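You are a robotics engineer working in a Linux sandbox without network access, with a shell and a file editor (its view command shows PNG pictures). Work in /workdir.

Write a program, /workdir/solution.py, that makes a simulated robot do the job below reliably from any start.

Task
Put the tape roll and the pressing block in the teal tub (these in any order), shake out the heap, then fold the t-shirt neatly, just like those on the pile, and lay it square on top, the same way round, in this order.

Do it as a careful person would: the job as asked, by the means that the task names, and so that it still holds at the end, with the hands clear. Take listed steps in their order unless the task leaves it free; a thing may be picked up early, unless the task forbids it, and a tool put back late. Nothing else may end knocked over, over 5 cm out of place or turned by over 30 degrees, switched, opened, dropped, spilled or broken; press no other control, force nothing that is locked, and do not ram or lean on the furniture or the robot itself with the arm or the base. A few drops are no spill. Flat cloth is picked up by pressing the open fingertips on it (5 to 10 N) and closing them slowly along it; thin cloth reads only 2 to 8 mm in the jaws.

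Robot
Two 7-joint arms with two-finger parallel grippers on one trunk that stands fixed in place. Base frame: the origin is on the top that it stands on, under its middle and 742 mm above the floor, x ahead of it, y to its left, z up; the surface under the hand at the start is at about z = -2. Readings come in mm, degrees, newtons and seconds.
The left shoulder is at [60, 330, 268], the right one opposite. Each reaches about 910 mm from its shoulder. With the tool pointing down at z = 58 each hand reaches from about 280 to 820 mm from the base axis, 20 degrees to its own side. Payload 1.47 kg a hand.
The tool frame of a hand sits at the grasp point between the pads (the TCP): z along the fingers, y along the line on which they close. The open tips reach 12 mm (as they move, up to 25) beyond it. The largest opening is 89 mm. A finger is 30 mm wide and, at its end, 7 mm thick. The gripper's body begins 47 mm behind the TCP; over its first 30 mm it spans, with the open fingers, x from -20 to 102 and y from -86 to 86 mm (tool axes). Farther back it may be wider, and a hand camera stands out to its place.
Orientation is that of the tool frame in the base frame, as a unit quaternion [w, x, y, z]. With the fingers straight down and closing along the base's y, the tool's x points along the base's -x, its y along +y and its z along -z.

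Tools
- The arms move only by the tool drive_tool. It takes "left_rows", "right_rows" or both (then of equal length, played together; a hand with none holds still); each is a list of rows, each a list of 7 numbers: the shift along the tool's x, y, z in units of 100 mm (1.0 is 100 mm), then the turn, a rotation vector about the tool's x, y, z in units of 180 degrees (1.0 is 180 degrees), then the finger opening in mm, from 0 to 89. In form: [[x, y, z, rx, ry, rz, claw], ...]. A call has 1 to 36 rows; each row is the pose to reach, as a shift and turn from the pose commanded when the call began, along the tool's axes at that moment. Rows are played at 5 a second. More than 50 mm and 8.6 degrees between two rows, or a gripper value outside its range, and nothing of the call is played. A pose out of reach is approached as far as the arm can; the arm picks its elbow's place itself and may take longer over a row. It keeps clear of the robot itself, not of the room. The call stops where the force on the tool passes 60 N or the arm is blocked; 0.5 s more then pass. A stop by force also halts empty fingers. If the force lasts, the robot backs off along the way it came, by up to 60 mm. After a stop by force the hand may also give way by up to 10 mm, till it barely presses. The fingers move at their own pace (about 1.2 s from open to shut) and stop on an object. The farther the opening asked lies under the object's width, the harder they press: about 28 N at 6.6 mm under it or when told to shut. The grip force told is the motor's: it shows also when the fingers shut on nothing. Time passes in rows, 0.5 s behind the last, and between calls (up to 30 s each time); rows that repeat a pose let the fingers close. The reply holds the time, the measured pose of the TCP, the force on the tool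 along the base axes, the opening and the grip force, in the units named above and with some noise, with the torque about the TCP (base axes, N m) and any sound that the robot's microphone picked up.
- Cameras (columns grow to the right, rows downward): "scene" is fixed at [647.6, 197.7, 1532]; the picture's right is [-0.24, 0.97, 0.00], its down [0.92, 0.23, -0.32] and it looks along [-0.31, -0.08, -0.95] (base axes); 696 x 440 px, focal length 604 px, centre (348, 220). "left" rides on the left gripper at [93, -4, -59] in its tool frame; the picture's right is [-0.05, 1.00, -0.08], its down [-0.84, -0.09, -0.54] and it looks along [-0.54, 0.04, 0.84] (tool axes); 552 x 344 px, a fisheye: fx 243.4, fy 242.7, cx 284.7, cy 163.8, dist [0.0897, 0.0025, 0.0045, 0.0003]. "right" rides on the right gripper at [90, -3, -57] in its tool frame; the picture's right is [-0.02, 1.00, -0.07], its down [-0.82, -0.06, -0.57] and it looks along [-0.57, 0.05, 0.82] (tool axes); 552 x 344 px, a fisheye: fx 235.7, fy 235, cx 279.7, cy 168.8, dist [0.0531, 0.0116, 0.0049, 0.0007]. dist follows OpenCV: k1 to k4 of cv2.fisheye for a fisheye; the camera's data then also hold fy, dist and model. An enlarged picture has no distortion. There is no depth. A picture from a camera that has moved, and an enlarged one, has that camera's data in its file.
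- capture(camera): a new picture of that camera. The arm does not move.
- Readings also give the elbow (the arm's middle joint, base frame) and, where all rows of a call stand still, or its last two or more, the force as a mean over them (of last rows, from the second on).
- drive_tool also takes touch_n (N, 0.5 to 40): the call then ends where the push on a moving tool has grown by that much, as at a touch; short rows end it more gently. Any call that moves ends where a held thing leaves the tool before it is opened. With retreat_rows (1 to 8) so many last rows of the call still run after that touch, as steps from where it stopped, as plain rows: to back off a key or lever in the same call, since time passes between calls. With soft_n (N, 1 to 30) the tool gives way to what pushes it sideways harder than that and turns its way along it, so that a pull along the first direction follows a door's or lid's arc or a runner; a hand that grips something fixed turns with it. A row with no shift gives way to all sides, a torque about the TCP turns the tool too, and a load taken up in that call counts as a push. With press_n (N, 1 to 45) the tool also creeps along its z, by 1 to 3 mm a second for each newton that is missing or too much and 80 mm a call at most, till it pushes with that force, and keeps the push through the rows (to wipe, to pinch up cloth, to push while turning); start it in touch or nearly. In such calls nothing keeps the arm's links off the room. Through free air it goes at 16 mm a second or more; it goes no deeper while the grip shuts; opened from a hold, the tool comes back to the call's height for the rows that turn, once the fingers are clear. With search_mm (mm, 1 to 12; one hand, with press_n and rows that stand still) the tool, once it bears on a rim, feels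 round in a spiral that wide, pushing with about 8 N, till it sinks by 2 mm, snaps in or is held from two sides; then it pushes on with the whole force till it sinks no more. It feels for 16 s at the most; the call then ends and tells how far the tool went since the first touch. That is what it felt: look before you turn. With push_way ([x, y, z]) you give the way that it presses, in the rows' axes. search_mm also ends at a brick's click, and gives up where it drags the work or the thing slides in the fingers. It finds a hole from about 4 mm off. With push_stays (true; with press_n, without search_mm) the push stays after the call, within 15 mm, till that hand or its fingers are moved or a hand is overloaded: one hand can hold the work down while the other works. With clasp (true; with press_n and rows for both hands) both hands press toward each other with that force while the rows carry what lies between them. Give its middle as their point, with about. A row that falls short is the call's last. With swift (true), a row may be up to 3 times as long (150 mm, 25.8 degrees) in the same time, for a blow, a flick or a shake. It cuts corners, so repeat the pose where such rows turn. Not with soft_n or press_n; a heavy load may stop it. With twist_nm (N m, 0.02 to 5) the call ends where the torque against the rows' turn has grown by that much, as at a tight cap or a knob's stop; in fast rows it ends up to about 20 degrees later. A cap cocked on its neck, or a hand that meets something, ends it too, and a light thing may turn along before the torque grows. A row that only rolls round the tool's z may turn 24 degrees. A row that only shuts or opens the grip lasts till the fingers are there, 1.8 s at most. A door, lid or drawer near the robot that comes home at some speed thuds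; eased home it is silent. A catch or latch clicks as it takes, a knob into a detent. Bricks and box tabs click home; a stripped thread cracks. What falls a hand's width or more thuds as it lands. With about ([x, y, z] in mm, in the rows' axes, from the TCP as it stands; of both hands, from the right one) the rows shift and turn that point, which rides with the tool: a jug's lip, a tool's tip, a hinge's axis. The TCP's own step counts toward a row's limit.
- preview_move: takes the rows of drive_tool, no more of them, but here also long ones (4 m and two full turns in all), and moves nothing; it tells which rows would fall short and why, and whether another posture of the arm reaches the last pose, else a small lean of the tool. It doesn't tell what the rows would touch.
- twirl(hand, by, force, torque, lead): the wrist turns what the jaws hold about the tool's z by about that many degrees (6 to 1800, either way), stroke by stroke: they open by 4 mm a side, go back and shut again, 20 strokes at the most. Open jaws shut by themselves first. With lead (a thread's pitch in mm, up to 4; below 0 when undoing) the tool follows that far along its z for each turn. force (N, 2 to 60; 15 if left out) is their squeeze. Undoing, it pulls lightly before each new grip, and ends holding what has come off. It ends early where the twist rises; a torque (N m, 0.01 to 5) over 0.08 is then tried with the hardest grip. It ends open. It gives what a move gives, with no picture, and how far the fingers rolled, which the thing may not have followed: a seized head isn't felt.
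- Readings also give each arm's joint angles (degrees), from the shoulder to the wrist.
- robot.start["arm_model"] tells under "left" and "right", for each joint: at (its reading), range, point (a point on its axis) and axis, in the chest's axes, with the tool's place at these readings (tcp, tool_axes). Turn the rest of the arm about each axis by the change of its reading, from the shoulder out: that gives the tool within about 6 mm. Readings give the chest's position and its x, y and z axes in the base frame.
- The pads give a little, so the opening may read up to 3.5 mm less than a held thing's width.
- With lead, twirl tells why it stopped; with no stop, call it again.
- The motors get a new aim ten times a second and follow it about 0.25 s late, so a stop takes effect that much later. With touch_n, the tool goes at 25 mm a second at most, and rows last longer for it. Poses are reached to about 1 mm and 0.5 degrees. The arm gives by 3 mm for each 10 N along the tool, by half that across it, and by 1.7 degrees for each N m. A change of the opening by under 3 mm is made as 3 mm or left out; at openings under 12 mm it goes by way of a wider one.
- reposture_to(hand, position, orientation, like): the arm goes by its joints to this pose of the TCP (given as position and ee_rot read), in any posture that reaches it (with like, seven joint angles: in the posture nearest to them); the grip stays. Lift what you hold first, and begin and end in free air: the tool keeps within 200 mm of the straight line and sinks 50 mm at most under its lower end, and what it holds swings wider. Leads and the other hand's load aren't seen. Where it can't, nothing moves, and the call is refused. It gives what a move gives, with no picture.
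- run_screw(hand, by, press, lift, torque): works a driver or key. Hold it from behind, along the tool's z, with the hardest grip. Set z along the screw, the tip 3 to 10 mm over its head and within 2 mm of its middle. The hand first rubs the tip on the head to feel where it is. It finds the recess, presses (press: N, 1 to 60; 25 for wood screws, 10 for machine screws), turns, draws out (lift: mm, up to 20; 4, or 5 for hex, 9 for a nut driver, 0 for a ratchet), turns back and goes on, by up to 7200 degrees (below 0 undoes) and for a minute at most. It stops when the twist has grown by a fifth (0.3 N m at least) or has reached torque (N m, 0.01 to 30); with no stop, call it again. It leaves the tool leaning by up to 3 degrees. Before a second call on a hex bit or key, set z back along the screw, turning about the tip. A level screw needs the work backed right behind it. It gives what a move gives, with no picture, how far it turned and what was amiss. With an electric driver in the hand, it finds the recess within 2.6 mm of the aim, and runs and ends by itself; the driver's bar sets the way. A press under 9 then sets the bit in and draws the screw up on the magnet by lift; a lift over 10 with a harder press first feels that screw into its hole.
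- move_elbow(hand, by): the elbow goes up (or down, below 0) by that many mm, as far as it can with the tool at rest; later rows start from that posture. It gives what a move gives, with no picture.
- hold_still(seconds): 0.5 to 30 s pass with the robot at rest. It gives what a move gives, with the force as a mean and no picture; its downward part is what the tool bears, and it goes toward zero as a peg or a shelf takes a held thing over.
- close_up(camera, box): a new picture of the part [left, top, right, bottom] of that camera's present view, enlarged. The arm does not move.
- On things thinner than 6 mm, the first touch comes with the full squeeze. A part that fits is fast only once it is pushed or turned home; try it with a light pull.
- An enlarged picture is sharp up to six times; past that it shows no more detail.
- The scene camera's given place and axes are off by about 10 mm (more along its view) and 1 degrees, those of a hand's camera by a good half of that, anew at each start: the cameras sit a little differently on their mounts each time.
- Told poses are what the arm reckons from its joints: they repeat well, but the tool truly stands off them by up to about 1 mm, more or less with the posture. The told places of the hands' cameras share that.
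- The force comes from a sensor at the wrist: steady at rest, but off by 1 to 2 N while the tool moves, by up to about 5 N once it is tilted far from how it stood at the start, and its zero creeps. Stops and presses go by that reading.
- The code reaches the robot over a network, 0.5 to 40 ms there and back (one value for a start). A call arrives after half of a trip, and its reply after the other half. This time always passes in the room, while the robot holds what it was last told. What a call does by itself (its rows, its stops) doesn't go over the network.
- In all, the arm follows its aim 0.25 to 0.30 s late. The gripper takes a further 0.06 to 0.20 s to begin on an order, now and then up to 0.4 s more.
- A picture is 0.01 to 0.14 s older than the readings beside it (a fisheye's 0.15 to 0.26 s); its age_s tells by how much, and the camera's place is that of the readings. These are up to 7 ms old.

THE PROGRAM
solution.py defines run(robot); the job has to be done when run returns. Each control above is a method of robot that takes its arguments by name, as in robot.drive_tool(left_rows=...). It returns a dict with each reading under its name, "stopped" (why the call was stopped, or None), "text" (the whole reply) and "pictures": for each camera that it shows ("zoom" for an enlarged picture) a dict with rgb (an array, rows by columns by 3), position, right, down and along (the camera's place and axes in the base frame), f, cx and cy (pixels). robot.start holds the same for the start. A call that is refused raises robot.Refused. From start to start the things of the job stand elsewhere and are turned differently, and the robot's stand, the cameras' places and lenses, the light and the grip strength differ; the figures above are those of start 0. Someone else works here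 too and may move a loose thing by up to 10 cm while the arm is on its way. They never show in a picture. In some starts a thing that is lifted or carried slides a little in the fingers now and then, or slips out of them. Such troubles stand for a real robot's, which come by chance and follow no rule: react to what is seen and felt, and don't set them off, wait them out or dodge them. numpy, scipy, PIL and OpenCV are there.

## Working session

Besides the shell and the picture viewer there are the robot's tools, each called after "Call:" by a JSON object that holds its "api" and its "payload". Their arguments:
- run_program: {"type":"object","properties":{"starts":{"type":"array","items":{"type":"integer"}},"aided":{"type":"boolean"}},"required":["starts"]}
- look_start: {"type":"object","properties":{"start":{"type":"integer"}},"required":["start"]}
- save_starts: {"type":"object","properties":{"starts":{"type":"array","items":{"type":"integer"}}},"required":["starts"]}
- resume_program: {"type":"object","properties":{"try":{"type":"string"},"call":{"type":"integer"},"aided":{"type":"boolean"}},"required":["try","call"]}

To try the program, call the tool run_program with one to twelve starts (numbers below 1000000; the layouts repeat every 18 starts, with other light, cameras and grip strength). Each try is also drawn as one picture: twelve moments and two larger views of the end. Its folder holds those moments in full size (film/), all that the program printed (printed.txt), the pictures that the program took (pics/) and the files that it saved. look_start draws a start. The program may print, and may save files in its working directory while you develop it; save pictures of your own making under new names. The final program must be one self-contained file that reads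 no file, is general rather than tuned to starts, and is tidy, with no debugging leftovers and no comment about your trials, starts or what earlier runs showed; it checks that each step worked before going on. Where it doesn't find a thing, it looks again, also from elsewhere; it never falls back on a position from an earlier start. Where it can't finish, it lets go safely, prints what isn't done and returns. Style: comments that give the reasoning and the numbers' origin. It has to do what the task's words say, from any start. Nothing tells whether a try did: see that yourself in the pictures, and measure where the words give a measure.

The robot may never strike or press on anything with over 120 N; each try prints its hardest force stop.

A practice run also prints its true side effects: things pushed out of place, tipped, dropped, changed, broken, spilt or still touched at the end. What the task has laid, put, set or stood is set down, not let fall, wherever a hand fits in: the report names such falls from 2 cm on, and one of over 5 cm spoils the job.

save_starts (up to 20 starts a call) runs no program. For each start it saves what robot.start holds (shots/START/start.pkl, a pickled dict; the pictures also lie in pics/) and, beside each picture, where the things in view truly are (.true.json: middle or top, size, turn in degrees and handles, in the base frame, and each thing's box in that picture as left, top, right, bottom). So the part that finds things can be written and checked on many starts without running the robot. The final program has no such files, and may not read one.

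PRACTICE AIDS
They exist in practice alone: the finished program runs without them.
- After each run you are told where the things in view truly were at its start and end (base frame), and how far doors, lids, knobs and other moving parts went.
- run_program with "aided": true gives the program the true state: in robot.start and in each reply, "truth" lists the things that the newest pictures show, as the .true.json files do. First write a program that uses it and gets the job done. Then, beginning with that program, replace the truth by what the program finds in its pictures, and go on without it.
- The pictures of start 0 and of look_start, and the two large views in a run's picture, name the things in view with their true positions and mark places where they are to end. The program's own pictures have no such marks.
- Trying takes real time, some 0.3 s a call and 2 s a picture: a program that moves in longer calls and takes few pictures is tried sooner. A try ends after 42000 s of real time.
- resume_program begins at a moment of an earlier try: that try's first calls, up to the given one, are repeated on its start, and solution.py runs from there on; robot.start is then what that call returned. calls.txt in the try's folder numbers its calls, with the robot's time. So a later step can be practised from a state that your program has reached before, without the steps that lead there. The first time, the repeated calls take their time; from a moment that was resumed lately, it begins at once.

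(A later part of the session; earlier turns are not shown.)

```bash
cd /workdir/dev; cat p2_view.py p3_things.py p4_bench.py
```

```text
# ---------------------------------------------------------------- pictures

class View:
    """A picture with its camera; axes holds the picture's right, down and along."""

    def __init__(self, picture):
        self.rgb = np.ascontiguousarray(picture["rgb"], np.uint8)
        self.position = np.array(picture["position"], float)
        self.axes = np.array([picture[k] for k in ("right", "down", "along")], float)
        self.focal = np.array([picture["f"], picture.get("fy", picture["f"])], float)
        self.centre = np.array([picture["cx"], picture["cy"]], float) - 0.5
        self.dist = picture["dist"] if picture.get("model") == "fisheye" else None
        # In logarithms, shade shifts all three colours alike and drops out of their differences.
        self.log = np.log(cv2.GaussianBlur(self.rgb.astype(np.float32), (0, 0), 0.8) + 3)

    def mounted(self, error):
        """Position and axes if the camera sits off by error (mm and radians, its own axes)."""
        return self.position + error[:3] @ self.axes, cv2.Rodrigues(error[3:])[0] @ self.axes

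    def correct(self, error):
        self.position, self.axes = self.mounted(error)
        return self

    def balance(self, table_points, expected=None):
        """Set red: how much redder than the table each pixel is (NaN where it is black).

        Each camera has its own colour cast, so the table is measured in the picture.
        """
        ratio = self.log[..., 0] - self.log[..., 1]
        ratio[(self.log.max(-1) < np.log(22)) & (ratio < 0.25)] = np.nan
        wood = self.sample(ratio, table_points)
        wood = wood[np.isfinite(wood)]
        level = np.median(wood) if expected is None else expected
        for _ in range(3):
            alike = wood[np.abs(wood - level) < 0.05]
            level = np.median(alike) if len(alike) > 50 else level
        self.red, self.wood = ratio - level, level
        return self

    def project(self, points):
        own = (np.asarray(points, float) - self.position) @ self.axes.T
        if self.dist is None:
            return self.centre + self.focal * own[..., :2] / np.maximum(own[..., 2:], 1e-3)
        off_axis = np.linalg.norm(own[..., :2], axis=-1, keepdims=True) + 1e-9
        angle = np.arctan2(off_axis, own[..., 2:])
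        bent = angle * np.polyval([*self.dist[::-1], 1.0], angle ** 2)
        return self.centre + self.focal * bent * own[..., :2] / off_axis

    def sample(self, image, points):
        """An image of this view's size, read at a 2-D array of points; NaN outside."""
        pixels = self.project(points).astype(np.float32)
        return cv2.remap(image.astype(np.float32), pixels, None, cv2.INTER_LINEAR,
                         borderValue=(np.nan,) * 4)


def find_front_edge(views):
    """The table's frame: its origin lies on the front edge, straight ahead of the robot.

    Table and floor are both wood.  But from view to view the floor's planks
    shift, and only a line in the table's own plane stays in its place.
    """
    plane, lines = at_height(grid(Frame([0, 0], 0), (380, 760), (-480, 420), 2), 0), []
    for view in views:
        slope = ndimage.gaussian_filter(view.sample(view.log, plane), (1.5, 8, 0), order=(1, 0, 0), truncate=2)
        size = np.linalg.norm(slope, axis=-1)
        lines.append(np.clip(np.log(size / np.nanmedian(size) + 1e-3), -0.5, 1.2))
    everywhere, best = np.nansum(lines, 0).ravel(), (-np.inf, None)
    for angle in np.arange(-12, 12.1, 0.25):
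        strips = (Frame([0, 0], angle).to_own(plane)[..., 0] // 2).astype(int).ravel()
        score = np.bincount(strips, everywhere)
        score = score - ndimage.median_filter(score, 25)
        if score.max() > best[0]:
            best = (score.max(), Frame([(2 * score.argmax() + 1) / towards(angle)[0], 0], angle))
            ratio = score.max() / score[abs(np.arange(len(score)) - score.argmax()) > 8].max()  #dev
    best[1].ratio = ratio; note('edge', best[1].origin, best[1].angle, ratio)  #dev
    return best[1]


def grid(frame, first, second, step):
    """Points of the table's plane, step mm apart, over these ranges of a frame's axes."""
    own = np.meshgrid(np.arange(*first, step), np.arange(*second, step), indexing="ij")
    return frame.to_base(np.stack(own, -1))


def mount_errors(shots, table):
    """How each hand's camera sits off its stated mount, from (hand, view) pairs.

    Features are matched between views from above; with the right mounts, the
    two rays to a feature meet.
    """
    plane = at_height(grid(table, (-560, 0), (-520, 520), 1.3), 20)
    sift, features = cv2.SIFT_create(1500, contrastThreshold=0.008), []
    for hand, view in shots:
        grey = view.sample(view.log.mean(-1), plane)
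        usable = ndimage.binary_erosion(np.isfinite(grey), iterations=6)
        grey = np.nan_to_num(128 + 90 * (grey - np.nanmedian(grey)), nan=128)
        keys, looks = sift.detectAndCompute(np.clip(grey, 0, 255).astype(np.uint8),
                                            usable.astype(np.uint8))
        places = table.to_base(np.array([k.pt[::-1] for k in keys]) * 1.3 + [-560, -520])
        features.append((places, looks, (at_height(places, 20) - view.position) @ view.axes.T))
    pairs, matcher = [], cv2.BFMatcher()
    for a, (places_a, looks_a, rays_a) in enumerate(features):
        for b, (places_b, looks_b, rays_b) in enumerate(features[:a]):
            near = np.linalg.norm(places_a[:, None] - places_b, axis=2) < 70
            found = [(m[0].queryIdx, m[0].trainIdx)
                     for m in matcher.knnMatch(looks_a, looks_b, 2, near.astype(np.uint8))
                     if len(m) == 2 and m[0].distance < min(0.7 * m[1].distance, 230)]
            if found:
                i, j = np.array(found).T
                pairs.append((a, b, rays_a[i], rays_b[j]))
    spread = np.array([4, 4, 5, 0.01, 0.01, 0.01])      # the stated errors of the mounts

    def misses(scaled):
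        errors = dict(zip(HANDS, scaled.reshape(2, 6) * spread))
        cameras = [view.mounted(errors[hand]) for hand, view in shots]
        parts = [0.5 * scaled]
        for a, b, rays_a, rays_b in pairs:
            across = np.cross(rays_a @ cameras[a][1], rays_b @ cameras[b][1])
            parts.append(across @ (cameras[a][0] - cameras[b][0]) / np.linalg.norm(across, axis=1))
        return np.concatenate(parts)

    scaled = np.zeros(12)
    for tolerance in (5.0, 2.0, 0.8):
        scaled = least_squares(misses, scaled, loss="cauchy", f_scale=tolerance).x
    note('calib', len(misses(scaled)), int((abs(misses(scaled))<1.5).sum()), float(np.median(abs(misses(scaled)))), scaled)  #dev
    return dict(zip(HANDS, scaled.reshape(2, 6) * spread))


def relief(views, plane, heights):
    """For a plane's 1 mm grid, the height at which two views match best; NaN where none does."""
    greys, matches = [view.log.mean(-1) for view in views], []

    def blur(image, size=7):
        return cv2.GaussianBlur(image, (0, 0), size)

    for z in heights:
        a, b = (view.sample(grey, at_height(plane, z)) for view, grey in zip(views, greys))
        a, b = blur(a, 1) - blur(a, 4), blur(b, 1) - blur(b, 4)
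        matches.append(np.nan_to_num(blur(a * b) / np.sqrt(blur(a * a) * blur(b * b) + 1e-12)))
    return np.where(np.max(matches, 0) > 0.7, heights[np.argmax(matches, 0)], np.nan)


# ---------------------------------------------------------------- the rigid things and the pile
#
# Sizes are the things' usual ones in mm; the fits find what they are this time.

BLOCK_SIZE, BLOCK_HEIGHT = (116.0, 44.0), 36.0
TAPE_HEIGHT = 20.0
TUB_HEIGHT, TUB_WALL, TUB_FLOOR = 41.0, 6.0, 4.0     # the wall counts the rim's lip
PILE_HEIGHT = 46.0                                   # a board and two folded shirts
BOARD_RIM = np.array([30.0, 23.0])                   # the most that the board stands out under them
# How much redder than the table, as log(red / green): about half of each thing's contrast.
CLOTH_RED, BLOCK_RED, TUB_RED = 0.14, 0.07, -0.3


class Box(Frame):
    """A thing with a rectangular footprint; its length lies along the first axis."""

    def __init__(self, origin, angle, size, height):
        super().__init__(origin, angle)
        self.size, self.height = np.array(size, float), height

    def corners(self, margin=0.0):
        return self.to_base([[1, 1], [-1, 1], [-1, -1], [1, -1]] * (self.size / 2 + margin))

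    def solid(self, foot, margin=0.0, pieces=1):
        """Points round its bottom and its top, so many pieces to a side."""
        corners = self.corners(margin)
        ring = np.linspace(corners, np.roll(corners, 1, 0), pieces, endpoint=False).reshape(-1, 2)
        return np.vstack([at_height(ring, z) for z in (foot, foot + self.height)])

    def distance(self, points):
        """How far points lie outside the footprint (below 0: inside)."""
        return (np.abs(self.to_own(points)) - self.size / 2).max(-1)


def box_round(points, height):
    origin, size, angle = cv2.minAreaRect(np.asarray(points, np.float32))
    if size[0] < size[1]:
        size, angle = size[::-1], angle + 90
    return Box(origin, wrap(angle, 180), size, height)


def disc(radius):
    return cv2.getStructuringElement(cv2.MORPH_ELLIPSE, (2 * int(radius) + 1,) * 2)


def opened(mask, radius):
    return cv2.morphologyEx(mask.astype(np.uint8), cv2.MORPH_OPEN, disc(radius)) > 0


def closed(mask, radius):
    mask = cv2.morphologyEx(mask.astype(np.uint8), cv2.MORPH_CLOSE, disc(radius))
    return ndimage.binary_fill_holes(mask)


def blobs(mask, least=1):
    """The connected parts of a mask, the largest first."""
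    labels, _ = ndimage.label(mask)
    areas = np.bincount(labels.ravel())[1:]
    return [labels == k + 1 for k in np.argsort(-areas) if areas[k] >= least]


def border(mask, plane):
    """The points of a plane's grid that outline a mask, in order."""
    lines, _ = cv2.findContours(mask.astype(np.uint8), cv2.RETR_EXTERNAL, cv2.CHAIN_APPROX_NONE)
    if not lines:
        return np.zeros((0, 2))
    columns, rows = np.vstack(lines)[:, 0].T
    return plane[rows, columns]


def redness(views, plane, z):
    """What all views that see a point agree on: the weakest of their contrasts."""
    each = np.array([view.sample(view.red, at_height(plane, z)) for view in views])
    weakest = np.nan_to_num(np.abs(each), nan=9).argmin(0)
    return np.nan_to_num(np.take_along_axis(each, weakest[None], 0)[0])


def fit_box(view, guess, foot, level):
    """Refine a box so that its silhouette runs where the view's redness passes level."""
    half, top = guess.size / 2 + 40, foot + guess.height
    plane = grid(guess, (-half[0], half[0]), (-half[1], half[1]), 0.7)
    red = view.sample(view.red, at_height(plane, top))
    mask = closed(opened(red / level > 1, 2), 2)
    seen = ndimage.binary_erosion(np.isfinite(red), iterations=4)
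    points = plane[mask & ~ndimage.binary_erosion(mask) & seen]
    points = points[np.abs(guess.distance(points)) < 22]
    if len(points) < guess.size.sum():
        return None

    def misses(values):
        rays = Box(values[:2], values[2], values[3:], guess.height).solid(foot) - view.position
        shadow = view.position[:2] + rays[:, :2] * (top - view.position[2]) / rays[:, 2:]
        normals = towards(values[2] + np.arange(0, 360, 10)).T
        return (points @ normals.T - (shadow @ normals.T).max(0)).max(1)

    values = np.r_[guess.origin, guess.angle, guess.size]
    for tolerance in (4.0, 1.0):
        values = least_squares(misses, values, loss="cauchy", f_scale=tolerance).x
    # Half of the circumference has to be there, and about the size that was expected.
    if (np.abs(misses(values)) < 2).sum() * 0.7 < values[3:].sum() \
            or np.abs(values[3:] - guess.size).max() > 25:
        return None
    return Box(values[:2], values[2], values[3:], guess.height)


def find_tub(views, plane, foot):
    """The large teal patch."""
    teal = closed(opened(redness(views, plane, foot + TUB_HEIGHT) < TUB_RED, 1), 6)
    for part in blobs(teal, 2000):
        tub = box_round(plane[part], TUB_HEIGHT)
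        if 160 < tub.size[0] < 250 and 110 < tub.size[1] < 190:
            return tub
    return None


def find_block(views, plane, foot, where=True):
    """A reddish bar of the block's size with none of that colour beside it (2 mm grid)."""
    red = np.clip(redness(views, plane, foot + BLOCK_HEIGHT) / (2 * BLOCK_RED), 0, 1)
    offsets = plane[:81, :81] - plane[40, 40]
    best = (0.45, None)
    for angle in range(-90, 90, 6):
        along, across = np.moveaxis(Frame([0, 0], angle).to_own(offsets), -1, 0)
        parts = [(abs(along) < 52) & (abs(across) < 17), (abs(abs(along) - 73) < 6) & (abs(across) < 17),
                 (abs(along) < 52) & (abs(across - 33) < 5), (abs(along) < 52) & (abs(across + 33) < 5)]
        inside, ends, left, right = (
            cv2.filter2D(red, -1, (part / part.sum()).astype(np.float32)) for part in parts)
        score = inside - 0.3 * ends - 0.3 * (left + right) - 0.3 * np.maximum(left, right)
        score *= where
        if score.max() > best[0]:
            centre = plane[np.unravel_index(score.argmax(), score.shape)]
            best = (score.max(), Box(centre, angle, BLOCK_SIZE, BLOCK_HEIGHT))
    note('block score', round(float(best[0]),2))  #dev
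    return best[1]


def find_tape(views, plane, foot, where=True):
    """The middle of a ring with a dark hole.

    The glossy face may mirror a lamp and lose its colour, so the hole counts most.
    """
    top, spokes = foot + TAPE_HEIGHT, towards(np.arange(0, 360, 30)).T
    view = views[-1]
    bright = view.log[..., 0]
    light = cv2.GaussianBlur(view.sample(bright, at_height(plane, top)), (0, 0), 0.7)
    red = np.clip(redness(views, plane, top), -0.05, 0.15)

    def round_about(image, radius):
        return np.array([ndimage.shift(image, s * radius / 2, order=0, cval=np.nan) for s in spokes])

    hole = np.sort(round_about(light, 18) - round_about(light, 8), axis=0)[1]
    ring = round_about(red, 18).mean(0) - np.median(round_about(red, 38), axis=0)
    score = np.nan_to_num(np.minimum(hole, 0.4) + 3 * ring) * (hole > 0.05) * where
    score *= np.median(round_about(red, 18), axis=0) > 0
    note('tape score', round(float(score.max()),2))  #dev
    if score.max() < 0.5:
        return None
    centre = plane[np.unravel_index(score.argmax(), score.shape)]
    spokes, radii = towards(np.arange(0, 360, 10)).T, np.arange(5, 19, 0.25)
    for _ in range(3):
        profile = np.exp(view.sample(bright, at_height(centre + spokes[:, None] * radii[:, None], top)))
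        rim = radii[np.nan_to_num(ndimage.gaussian_filter1d(profile, 2, order=1)).argmax(1)]
        circle = np.c_[spokes, np.ones(len(spokes))]
        centre = centre + least_squares(lambda v: circle @ v - rim, [0, 0, 12], loss="soft_l1").x[:2]
    return centre


def find_pile(views, plane, foot):
    """The patch of cloth that is a rectangle with a print on it."""
    cloth = opened(redness(views, plane, foot + PILE_HEIGHT) > CLOTH_RED, 1)
    best = (0.84, None)
    for part in blobs(opened(closed(cloth, 2), 12), 6000):
        pile = box_round(plane[part], PILE_HEIGHT)
        filled = part.sum() * 4 / pile.size.prod() + min((part & ~cloth).sum() / part.sum(), 0.05)
        if filled > best[0] and pile.size[0] < 270:
            best = (filled, pile)
    return best[1]


def measure_pile(views, guess, foot):
    """The pile's shirts, seen from above, with the first axis from their collars to their folds."""
    plane = grid(guess, (-150, 150), (-135, 135), 1.0)
    red = redness(views, plane, foot + PILE_HEIGHT - 10) > CLOTH_RED     # a shirt is widest at half its height
    parts = blobs(opened(closed(red, 2), 2), 20000)
    if not parts:
        return None
    pile = box_round(plane[parts[0]], PILE_HEIGHT)
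    if np.abs(pile.size - guess.size).max() > 30:
        return None
    # The neckline and the sloping shoulders leave the collar's end of the rectangle emptier.
    along = pile.to_own(plane[parts[0]])[:, 0]
    end = pile.size[0] / 2 - 20
    if (along > end).sum() < (along < -end).sum():
        pile = Box(pile.origin, wrap(pile.angle + 180), pile.size, PILE_HEIGHT)
    return pile


# ---------------------------------------------------------------- the work place

TABLE_DEPTH = 780.0             # from the front edge to the wall behind the robot
FARTHEST_EDGE = 620.0           # with the robot's back at that wall: the safe guess to begin with
ZOOM_BOX = [130, 0, 430, 240]   # the part of a hand's picture that the fingers leave free


class Bench:
    """The table and what stands on it, as far as the cameras and a touch have told."""

    def __init__(self, robot):
        self.robot = robot
        self.mover = Mover(robot)
        self.set_table(Frame([FARTHEST_EDGE, 0], 0))
        self.mounts = {h: np.zeros(6) for h in HANDS}
        self.wood, self.level = {}, 0.0
        self.tub = self.pile = self.board = None

    def set_table(self, table):
        self.table = table
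        self.plane = grid(table, (-570, 30), (-560, 520), 2)
        self.mover.back_wall = Frame(table.to_base([-TABLE_DEPTH, 0]), table.angle)

    def lookouts(self):
        """Poses from which both hands see the table; the first looks straight down on it."""
        edge = self.table.origin[0]
        return [{h: to([edge - back, SIDE[h] * y], z, SIDE[h] * yaw, [ahead, SIDE[h] * out], OPEN)
                 for h in HANDS}
                for back, y, z, yaw, ahead, out in ((180, 150, 430, 0, -20, 0),
                                                    (190, 230, 330, 90, 0, -12),
                                                    (160, 170, 300, 180, 10, 0),
                                                    (190, 200, 300, 265, 0, 0))]

    def look(self, hand, enlarged=False):
        if enlarged:
            picture = self.robot.close_up(camera=hand, box=ZOOM_BOX)["pictures"]["zoom"]
        else:
            picture = self.robot.capture(camera=hand)["pictures"][hand]
        wood = at_height(grid(self.table, (-600, -10), (-450, 450), 8), self.level)
        view = View(picture).correct(self.mounts[hand])
        view.balance(wood, self.wood.get((hand, enlarged)))
        self.wood.setdefault((hand, enlarged), view.wood)
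        return view

    def overview(self):
        """Sharp views of the table's middle, from above."""
        self.mover.travel(self.lookouts()[0])
        return [self.look(h, enlarged=True) for h in HANDS]

    def search(self, finder, what, enlarged=False):
        """What finder makes of the table, from the first lookout that shows it."""
        for lookout in self.lookouts():
            self.mover.travel(lookout)
            found = finder([self.look(h, enlarged) for h in HANDS], self.plane, self.level)
            if found is not None:
                return found
        raise Trouble(f"the {what} is not to be seen")

    def over(self, hand, xy, height, yaw=None, grip=None, tilt=0.0):
        """The goal with the fingertips this high over the table."""
        return self.mover.tips_to(hand, xy, self.level + height, yaw, grip, tilt)

    def get_ready(self):
        """Take a safe posture, calibrate the cameras and feel for the table."""
        first = self.lookouts()[0]
        self.mover.go({"right": first["right"]})
        for hand in HANDS[::-1]:
            self.mover.take_posture(hand, first[hand])
        self.mover.travel(first)
        wide = {h: self.look(h) for h in HANDS}
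        shots = []
        for lookout in self.lookouts():
            self.mover.travel(lookout)
            shots += [(h, self.look(h, enlarged=True)) for h in HANDS]
        self.mounts = mount_errors(shots, self.table)
        self.set_table(find_front_edge([view.correct(self.mounts[h]) for h, view in shots]))
        wide = [wide[h].correct(self.mounts[h]) for h in HANDS]
        self.feel_table(wide)
        self.tub = find_tub(wide, self.plane, self.level) or self.search(find_tub, "tub")
        self.pile = find_pile(wide, self.plane, self.level) or self.search(find_pile, "pile")

    def feel_table(self, views):
        """Touch the middle of the largest bare patch that a hand reaches upright."""
        own = self.table.to_own(self.plane)
        taken = opened(np.abs(redness(views, self.plane, 15)) > BLOCK_RED, 2)
        room = ndimage.distance_transform_edt(~taken)
        room[(own[..., 0] > -45) | (self.plane[..., 0] < 280) | (np.abs(self.plane[..., 1]) > 200)] = 0
        spot = self.plane[np.unravel_index(room.argmax(), room.shape)]
        hand = "left" if spot[1] > -50 else "right"
        # The camera goes to the side that is away from the heap in the table's middle.
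        yaw = SIDE[hand] * 170 + np.clip(wrap(heading(self.table.to_base([-230, -50]) - spot)
                                              - SIDE[hand] * 170), -100, 100)
        self.mover.travel({hand: self.over(hand, spot, 140, yaw, 0), **self.aside(OTHER[hand])})
        self.mover.go({hand: self.over(hand, spot, 25)})
        if not self.mover.go({hand: self.over(hand, spot, -20), "step": 3}, touch_n=3):
            raise Trouble("the table is not where it should be")
        self.level = self.mover.place(hand)[2] - TIP
        note('level', self.level, self.mover.force(hand), self.robot.things['tape roll']['foot_top_z'][0] if self.robot.things else 0)  #dev

    def cloth(self, views, height=4):
        """Where on the plane's grid the loose shirt is: red that isn't pile or in the tub."""
        points, each = at_height(self.plane, self.level + height), []
        for view in views:
            red = view.red.copy()
            for box in (self.tub, self.pile):
                outline = cv2.convexHull(view.project(box.solid(self.level, 8, 6)).astype(np.int32))
                cv2.fillConvexPoly(red, outline, float("nan"))
            each.append(view.sample(red, points))
        on_table = self.table.to_own(self.plane)[..., 0] < 12
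        return opened((np.fmin.reduce(each) > CLOTH_RED) & on_table, 1)

    def look_at_pile(self):
        """Two sharp views from above it; the hand leans so that its camera looks straight down."""
        views = []
        for yaw, ahead in ((260, -40), (260, 70)):
            side = towards(yaw + 180)
            above = self.pile.origin - 55 * side + [ahead, 0]
            self.mover.travel({"left": self.over("left", above, 330, yaw, OPEN, 20 * side), **self.aside("right")})
            views.append(self.look("left", enlarged=True))
        return views

    def see_pile(self):
        """Measure the pile; from then on, no hand may come near it or the tub."""
        for _ in range(3):
            pile = measure_pile(self.look_at_pile(), self.pile, self.level)
            if pile:
                note('pile', pile.origin, pile.angle, pile.size)  #dev
                self.pile, self.board = pile, Box(pile.origin, pile.angle, pile.size + 2 * BOARD_RIM, 0)
                self.mover.obstacles = {name: (box, self.level + box.height)
                                        for name, box in (("tub", self.tub), ("pile", pile))}
                return pile
            self.pile = self.search(find_pile, "pile")
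        raise Trouble("the pile can't be made out")

    def aside(self, hand):
        """The goal that takes an idle hand out of the other's way."""
        place = [self.table.origin[0] - 170, SIDE[hand] * 340]
        return {hand: self.over(hand, place, 230, SIDE[hand] * 250, self.mover.state[hand][6])}
```

```bash
cd /workdir/dev; cat p5_tub.py p6_cloth.py
```

```text
# ---------------------------------------------------------------- into the tub

CARRY = TUB_HEIGHT + 12     # a carried thing just clears the rim, so a slip is no long fall


class Stower:
    """Puts the block along one side of the tub, and the tape in the lane beside it."""

    hand = "right"

    def __init__(self, bench):
        self.bench, self.mover = bench, bench.mover

    def move(self, xy, height, yaw=None, grip=None, **leg):
        return {self.hand: self.bench.over(self.hand, xy, height, yaw, grip), **leg}

    def look_from_above(self, xy, height, yaw, grip=None):
        self.mover.travel({**self.move(xy, height, yaw, grip), **self.bench.aside(OTHER[self.hand])})
        return self.bench.look(self.hand)

    def see_tub(self, yaw):
        """Look down on the tub, follow it if it has been moved, and measure it."""
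        bench = self.bench
        for _ in range(3):
            view = self.look_from_above(bench.tub.origin, 200, yaw)
            rough = find_tub([view], bench.plane, bench.level)
            fitted = fit_box(view, rough or bench.tub, bench.level, TUB_RED)
            if fitted:
                bench.tub = fitted
                note('tub', fitted.origin, fitted.angle, fitted.size)  #dev
                return view
            bench.tub = bench.search(find_tub, "tub")
        raise Trouble("the tub can't be made out")

    def contents(self):
        """The block and the tape, or None for each that isn't in the tub."""
        view, tub = self.see_tub(-180), self.bench.tub
        plane = grid(tub, (-170, 170), (-140, 140), 2)
        floor, inside = self.bench.level + TUB_FLOOR, tub.distance(plane) < -15
        block = find_block([view], plane, floor, inside)
        if block:
            block = fit_box(view, block, floor, BLOCK_RED) or block
        return block, find_tape([view], plane, floor, inside)

    def find_again(self, finder, xy, yaw):
        """Look from close by, as someone may have moved the thing while the arm was on its way."""
        view, plane = self.look_from_above(xy, 110, yaw, OPEN), self.bench.plane
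        found = finder([view], plane, self.bench.level, np.linalg.norm(plane - xy, axis=-1) < 20)
        if found is None:
            raise Trouble("the thing is no longer where it was")
        return view, found

    def grasp(self, xy, yaw, top, height, widths):
        """Close on a thing with the fingertips at this height, and lift it."""
        self.mover.go(self.move(xy, top + 25, yaw, widths[1] + 14), PAUSE)
        # The wide jaws are shorter than shut ones, so they have passed its top when this ends.
        if self.mover.go(self.move(xy, height), touch_n=6):
            raise Trouble("the fingers came down on something")
        self.mover.go({self.hand: to(grip=0)})
        self.mover.go(self.move(xy, height + CARRY, step=25))
        if not widths[0] < self.mover.width(self.hand) < widths[1]:
            raise Trouble("the grasp missed")

    def set_down(self, entry, place, yaw, height):
        """Lower the held thing into the tub at entry, shift it to place and let go."""
        mover, floor = self.mover, height + TUB_FLOOR
        mover.go(self.move(entry, height + CARRY, yaw, step=30), PAUSE)
        self.check_tub()
        if mover.go(self.move(entry, floor + 7), touch_n=5) \
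                and mover.tips(self.hand)[2] > self.bench.level + floor + 16:
            raise Trouble("something is in the way in the tub")
        if np.linalg.norm(place - entry) > 2:
            mover.go(self.move(place, mover.tips(self.hand)[2] - self.bench.level), touch_n=4)
        mover.go(self.move(mover.tips(self.hand), floor - 6, step=2), touch_n=3)
        note('down', mover.tips(self.hand)[2] - self.bench.level - height, mover.force(self.hand))  #dev
        mover.go({self.hand: to(grip=mover.width(self.hand) + 8)})
        mover.go(self.move(mover.tips(self.hand), CLEAR, step=15))

    def stow_block(self, tape):
        bench = self.bench
        block = bench.search(find_block, "block")
        yaw = wrap(block.angle, 180) - 180
        view, block = self.find_again(find_block, block.origin, yaw)
        block = fit_box(view, block, bench.level, BLOCK_RED) or block
        note('block', block.origin, block.angle, block.size)  #dev
        self.grasp(block.origin, yaw + wrap(block.angle - yaw, 180), BLOCK_HEIGHT, 17, (33, 52))
        tub = bench.tub
        # 14 mm stay between block and wall, for the finger and its opening.
        shift = tub.size[1] / 2 - TUB_WALL / 2 - self.mover.width(self.hand) / 2 - 14
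        side = -1 if tape is None else -np.sign(tub.to_own(tape)[1])
        place = tub.to_base([0, side * shift])
        self.set_down(tub.origin if tape is None else place, place, wrap(tub.angle, 180) - 180, 17)

    def stow_tape(self, block):
        bench = self.bench
        tape = bench.search(find_tape, "tape", enlarged=True)
        # The jaws close along the tub's nearest wall, which may leave no room for a finger.
        beside = np.argmax(np.abs(bench.tub.to_own(tape)) - bench.tub.size / 2)
        yaw = wrap(bench.tub.angle, 180) - 180 + 90 * beside
        _, tape = self.find_again(find_tape, tape, yaw)
        note('tape', tape)  #dev
        self.grasp(tape, yaw, TAPE_HEIGHT, 2, (38, 62))
        tub = bench.tub
        side = -np.sign(tub.to_own(block.origin)[1])
        lane = (side * tub.to_own(block.corners())[:, 1]).max(), (tub.size[1] - TUB_WALL) / 2
        place = tub.to_base([0, side * np.mean(lane)])
        note('lane', lane)  #dev
        self.set_down(place, place, wrap(tub.angle, 180) - 90, 2)

    def check_tub(self):
        """Make sure, from just over it, that the tub is still where it was measured."""
        bench, view = self.bench, self.bench.look(self.hand)
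        red = view.sample(view.red, at_height(bench.plane, bench.level + TUB_HEIGHT))
        outside = bench.tub.distance(bench.plane)
        wrong = (red < TUB_RED) & (outside > 22) | (np.abs(red) < 0.04) & (outside < -15)
        note('check tub', opened(wrong, 2).sum())  #dev
        if opened(wrong, 2).sum() > 250:
            raise Trouble("the tub has been moved")

    def put_back(self):
        """Set down on the bare table whatever is still in the jaws, and open them."""
        mover = self.mover
        if mover.state[self.hand][6] == 0 and mover.width(self.hand) > 12:
            bare = self.bench.table.to_base([-70, self.bench.tub.origin[1] + 190])
            high = min(mover.tips(self.hand)[2] - self.bench.level + CARRY, CARRY + 25)
            mover.go(self.move(mover.tips(self.hand), high), self.move(bare, high, step=30))
            mover.go(self.move(bare, 0), touch_n=4)
        if mover.state[self.hand][6] == 0:
            mover.go({self.hand: to(grip=mover.width(self.hand) + 15)})

    def stow_both(self):
        for _ in range(8):
            try:
                block, tape = self.contents()
                if block is None:
                    self.stow_block(tape)
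                elif tape is None:
                    self.stow_tape(block)
                else:
                    return
            except Trouble as trouble:
                print("Trying again at the tub:", trouble)
                self.put_back()
        raise Trouble("the tape and the block are not both in the tub")


# ---------------------------------------------------------------- handling cloth
#
# A spot is a point on the cloth's edge and the way that leads outward from there.
# A waypoint maps each holding hand to (xy, height over the table, turn since the pinch).

PINCH_N = 7.0       # the middle of the advised 5 to 10 N
TAUT_N = 1.5        # pulls the shirt straight, but not out of a weak grip


class Pleat(NamedTuple):
    """How to pinch an edge."""

    bite: float         # so much cloth goes into the jaws
    thickness: int      # how high the cloth may stand there
    least: float = 1.0  # the opening that shows that all its layers are caught
    scoop: float = 0.0  # a lean, in degrees, that gets the outer finger down to the table

    def held(self, spot):
        return spot[0] - self.bite * spot[1]


EDGE = Pleat(26, 4)     # a pleat that small springs flat again
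TAIL = Pleat(32, 6)
HEAP = Pleat(42, 21)


class Handler:
    """Pinches, lifts, stretches, shakes and releases cloth."""

    def __init__(self, bench):
        self.bench, self.mover = bench, bench.mover
        self.yaw = {}       # of each hand that holds cloth, as it was at the pinch
        self.splay = 0      # hands that hold close together lean apart by so many degrees

    def legs(self, waypoints, **more):
        legs = [dict(more) for _ in waypoints]
        for leg, waypoint in zip(legs, waypoints):
            for hand, (xy, height, turn) in waypoint.items():
                tilt = self.splay * unit(waypoint.get(OTHER[hand], [xy])[0] - xy)
                goal = leg[hand] = self.bench.over(hand, xy, height, self.yaw[hand] + turn, tilt=tilt)
                # At the end of the wrist's range, the cloth takes a slight twist.
                goal[3] += np.clip(self.mover.nearest_yaw(hand, goal, goal[3]) - goal[3], -25, 25)
        return legs

    def carry(self, *waypoints, step=ROW_MM):
        self.mover.go(*self.legs(waypoints, step=step))
        self.check_grip()

    def check_grip(self):
        if min(self.mover.width(h) for h in self.yaw) < 1:
            raise Trouble("there is no cloth in the jaws")

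    def grips(self, hand, held, outward):
        """The ways to close the jaws on a point, as (cost, yaw); across the cloth's edge is best."""
        lean, found = self.bench.over(hand, held, 0)[4:6], []
        for off in range(-540, 541, 10):
            yaw = heading(outward) + 90 + off
            # Both tips have to meet the table, however the hand leans.
            if self.mover.nearest_yaw(hand, held, yaw) == yaw and abs(lean @ towards(yaw + 90)) < 3:
                found.append((abs(wrap(off, 180)) ** 2 / 10 + 0.05 * abs(yaw - SIDE[hand] * 250), yaw))
        return sorted(found)[:18]

    def plan(self, choices, pleat, route, splays):
        """Choose spots and grips from which the route can be driven.

        Returns their cost, where the hands start, their legs to over the cloth, the
        spots and the yaws; or None.
        """
        bench, mover, objections = self.bench, self.mover, []
        holding, options = dict(self.yaw), []
        for extra, spots in choices:
            # An outer finger that stands on the pile's board would drag it along.
            extra += 150 * sum(bench.board.distance(Frame(edge, heading(outward)).to_base([[13, 15], [13, -15]])).min() < 4
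                               for edge, outward in spots.values())
            for grips in product(*(self.grips(h, pleat.held(spots[h]), spots[h][1]) for h in spots)):
                costs, yaws = zip(*grips)
                options += [(extra + sum(costs) + splay, spots, dict(zip(spots, yaws)), splay) for splay in splays]
        empty = [] if holding else HANDS        # while one hand holds, the other is near already
        options.sort(key=lambda option: option[0])
        for cost, spots, yaws, self.splay in options:
            if cost > options[0][0] + 250 or len(objections) > 120:
                break
            self.yaw = {**holding, **yaws}
            held = {h: pleat.held(spots[h]) for h in spots}
            above, down = (self.astride(spots, pleat, height) for height in (CLEAR, 5))
            idle = {h: bench.aside(h)[h] for h in empty if h not in spots}
            if mover.glance([{**idle, **down}]):
                continue
            shut = {h: bench.over(h, held[h], pleat.thickness + 5, grip=0) for h in spots}
            after = [{**idle, **down}, shut, *self.legs(route(held))]
            if mover.glance(after):
                continue
            objections.append(mover.objection(after, {**idle, **above}, margin=2.0))
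            if len(objections) < 12: note('option', round(cost), [round(y) for y in yaws.values()], self.splay, objections[-1])  #dev
            start = {h: mover.home(h, self.yaw.get(h, SIDE[h] * 250)) for h in empty}
            for way in [] if objections[-1] else ways(above):
                if not mover.objection([idle, *way, down], start, margin=2.0):
                    note('plan', round(cost), {h: round(y) for h, y in yaws.items()}, self.splay or '')  #dev
                    self.yaw = holding
                    return cost, start, [idle, *way], spots, yaws
        self.yaw = holding
        note('NOWAY', *{o.split(' at ')[0]: o for o in objections[::-1] if o}.values())  #dev
        return None

    def astride(self, spots, pleat, height):
        """The leg to over these spots, with the inner fingers where the jaws are to meet."""
        opening, lines = pleat.bite + 10, {h: along_jaws(self.yaw[h], spots[h][1]) for h in spots}
        return {h: self.bench.over(h, pleat.held(spots[h]) + opening / 2 * line, pleat.thickness + height,
                                   self.yaw[h], opening, -pleat.scoop * line) for h, line in lines.items()}

    def pinch(self, choices, pleat, route=lambda held: [], splays=(0,)):
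        """Pinch at the best of these (cost, {hand: spot}); returns the route's waypoints from there.

        The inner finger stays put, so that it doesn't drag the whole shirt along.
        A hand that gets too little tries again farther in.
        """
        mover, held, plan = self.mover, {}, self.plan(choices, pleat, route, splays)
        if plan is None:
            raise Trouble("the arms have no room to pinch there")
        _, start, legs, spots, yaws = plan
        self.yaw.update(yaws)
        if start:
            mover.go_home(start)
        for hand, state in start.items():
            mover.take_posture(hand, state)
        for _ in range(3):
            mover.go(*legs, self.astride(spots, pleat, 5))
            legs, shut = [{**{h: mover.state[h].copy() for h in spots}, "rows": 4, "ease": True}], {}
            for hand, spot in spots.items():
                state, held[hand] = mover.state[hand], pleat.held(spot)
                half = tool_rotation(state).apply([0, state[6] / 2, 0])
                tcp = state[:3] - half * np.sign(half[:2] @ along_jaws(state[3], spot[1]))
                shut[hand] = to(tcp[:2], tcp[2], grip=0)
            # Until it presses, the hand sinks by a good 3 mm a row.
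            mover.drive([{"rows": 2 + pleat.thickness // 3}, {**shut, "rows": 5, "ease": True}], press_n=PINCH_N)
            note('pinch', {h: mover.width(h) for h in spots})  #dev
            spots = {h: spot for h, spot in spots.items() if mover.width(h) < pleat.least}
            if not spots:
                return route(held)
            legs[0] = {key: value for key, value in legs[0].items() if key in spots or key not in HANDS}
            pleat = pleat._replace(bite=pleat.bite + 8)
        raise Trouble("the pinch missed the cloth")

    def release(self, outward, sweep=0.0):
        """Open toward the cloth's free edge; a sweep that way unrolls the pleat."""
        mover, hands, self.yaw = self.mover, list(self.yaw), {}
        for share, leaning in product((1.0, 0.6, 0.3, 0.0), (True, False)):      # less of it where there is no room
            legs = [{"rows": 3}, {"step": 12}, {"step": 25}]
            for hand in hands:
                state = mover.state[hand]
                shift = share * 12 * along_jaws(state[3], outward)
                legs[0][hand] = to(state[:2] + shift, grip=mover.width(hand) + 12 + 12 * share)
                shift = shift + share * sweep * outward
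                legs[1][hand] = to(state[:2] + shift, state[2] + sweep / 8)
                tips = mover.tips(hand) + np.r_[shift, 50]
                legs[2][hand] = mover.tips_to(hand, tips, tips[2]) if leaning else to(z=state[2] + 50)
            if not mover.objection(legs):
                break
        if share < 1: note('plan share', int(share * 10))  #dev
        mover.go(*legs)

    def span(self):
        return float(np.linalg.norm(self.mover.tips("left") - self.mover.tips("right")))

    def stretch(self):
        """Pull the hands apart until the cloth between them is taut; returns their distance."""
        mover = self.mover
        apart = unit(mover.tips("left") - mover.tips("right")) * (530 - self.span()) / 2
        ends = {h: mover.tips(h) + SIDE[h] * apart for h in HANDS}
        leg = {**{h: mover.tips_to(h, end, end[2]) for h, end in ends.items()}, "step": 5}
        slack = mover.force("right") - mover.force("left")
        for _ in range(4):      # so light a touch may be the sensor's error; a real pull lasts
            touched = mover.go(leg, touch_n=TAUT_N)
            note('stretch', self.span(), (mover.force("right") - mover.force("left") - slack) @ unit(apart))  #dev
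            if not touched or (mover.force("right") - mover.force("left") - slack) @ unit(apart) > TAUT_N:
                break
        self.check_grip()
        return self.span()

    def shake(self):
        """Jerk the holding hands down and up, with some slack between them."""
        top = {h: self.mover.state[h].copy() for h in self.yaw}
        middle = np.mean([state[:2] for state in top.values()], axis=0)
        for state in top.values():
            state[:2] += 8 * unit(middle - state[:2])
        low = {h: to(state[:2] + 25 * unit(middle - state[:2]), state[2] - 100) for h, state in top.items()}
        self.mover.go(low, top, low, top, PAUSE, swift=True)


def along_jaws(yaw, outward):
    """The line on which the jaws close, pointing outward."""
    return towards(heading(outward) + wrap(yaw + 90 - heading(outward), 180))


def abreast(frame, ahead, height, span, turn=0.0):
    """The waypoint with the hands side by side, across a frame's first axis."""
    return {h: (frame.to_base([ahead, SIDE[h] * span / 2]), height, turn) for h in HANDS}


# ---------------------------------------------------------------- seeing the shirt
#
# The shirt's own frame has its origin in the middle of the hem and points to the collar.

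# Hem corner, armpit, the sleeve's two corners, shoulder and collar, measured on the flat shirt.
HALF_SHIRT = np.array([[0, 156], [253, 156], [250, 195], [325, 243], [390, 135], [415, 68], [430, 53]], float)
HEM, LENGTH = 2 * HALF_SHIRT[0, 1], HALF_SHIRT[-1, 0]


def shirt_outline():
    half = np.vstack([np.linspace(a, b, 7) for a, b in zip(HALF_SHIRT, HALF_SHIRT[1:])])
    return np.vstack([half, half[::-1] * [1, -1]])


class Cloth:
    """The loose shirt as seen from above: the points that it covers, and its outline."""

    def __init__(self, bench, views, height=4):
        parts = blobs(bench.cloth(views, height), 400)
        if not parts:
            raise Trouble("the shirt is not to be seen")
        whole = closed(parts[0], 2)
        self.points, self.outline = bench.plane[whole], border(whole, bench.plane)
        # The white print leaves holes of some 3000 square mm in the red.
        self.shows_print = (whole & ~parts[0]).sum() * 4 > 1000
        note('cloth', len(self.points) * 4, (whole & ~parts[0]).sum() * 4)  #dev

    def corner(self, scores):
        """The spot at the point with the best score."""
        tip = self.points[np.argmax(scores)]
        return tip, unit(tip - self.points[np.linalg.norm(self.points - tip, axis=1) < 40].mean(0))

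    def hem(self):
        """A straight edge of the hem's length between two square corners: its frame and length."""
        line, best = self.outline[::2], (-np.inf, None)
        twice, gaps = np.vstack([line, line]), np.linalg.norm(line[:, None] - line, axis=2)
        back, ahead = np.roll(line, 14, 0) - line, np.roll(line, -14, 0) - line      # about 60 mm
        sharp = np.linalg.norm(back + ahead, axis=1) / np.linalg.norm(back - ahead, axis=1)
        corners = (sharp > 0.5) & (sharp == ndimage.maximum_filter1d(sharp, 15, mode="wrap"))
        for a, b in np.argwhere((np.abs(gaps - HEM) < 0.13 * HEM) & corners & corners[:, None]):
            edge = twice[a:b + len(line) * (b < a) + 1]
            frame = Frame((line[a] + line[b]) / 2, heading(line[b] - line[a]) + 90)
            if frame.to_own(self.points.mean(0))[0] < 0:
                frame = Frame(frame.origin, frame.angle + 180)
            bend = np.abs(frame.to_own(edge)[:, 0]).max()
            square = min(unit(back[a]) @ frame.axes[0], unit(ahead[b]) @ frame.axes[0])
            score = 100 * square - bend - abs(gaps[a, b] - HEM) / 2
            if bend < 22 and square > 0.75 and score > best[0]:
                best = (score, (frame, gaps[a, b]))
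        return best[1]

    def extent(self, frame, axis, sign, places):
        """How far the cloth reaches along one of a frame's axes, at these places on the other."""
        own = frame.to_own(self.points)
        return np.array([sign * np.max(sign * own[np.abs(own[:, 1 - axis] - place) < 4, axis], initial=-999)
                         for place in places])

    def side(self, frame, sign, first, last):
        """The line of one long side: its place at the hem, its slope and how ragged it is."""
        places = np.linspace(first, last, 15)
        reach = self.extent(frame, 1, sign, places)
        slope, start = np.polyfit(places, reach, 1)
        return np.array([start, slope, np.abs(start + slope * places - reach).max()])

    def squared(self, frame, middle):
        """The frame moved onto a middle line (as side gives it) and to the hem; and the length."""
        frame = Frame(frame.to_base([0, middle[0]]), frame.angle + np.degrees(np.arctan(middle[1])))
        across = np.arange(-70, 71, 7)
        hem = np.median(self.extent(frame, 0, -1, across))
        return Frame(frame.to_base([hem, 0]), frame.angle), self.extent(frame, 0, 1, across).max() - hem

    def spread(self):
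        """The shirt's frame and width if its body lies flat and whole, else None."""
        hem = self.hem()
        if hem is None:
            return None
        left, right = (self.side(hem[0], sign, 50, 200) for sign in (1, -1))
        frame, length = self.squared(hem[0], (left + right) / 2)
        widths = (left - right)[0] + (left - right)[1] * np.array([50, 200])
        shoulders = length - self.extent(frame, 0, 1, [-125, -85, 85, 125])
        note('spread', frame.origin, frame.angle, length, widths, left[2], right[2], shoulders)  #dev
        if np.abs(widths - HEM).max() < 28 and max(left[2], right[2]) < 14 \
                and abs(length - LENGTH) < 45 and shoulders.max() < 70:
            return frame, widths.mean()
        return None
```

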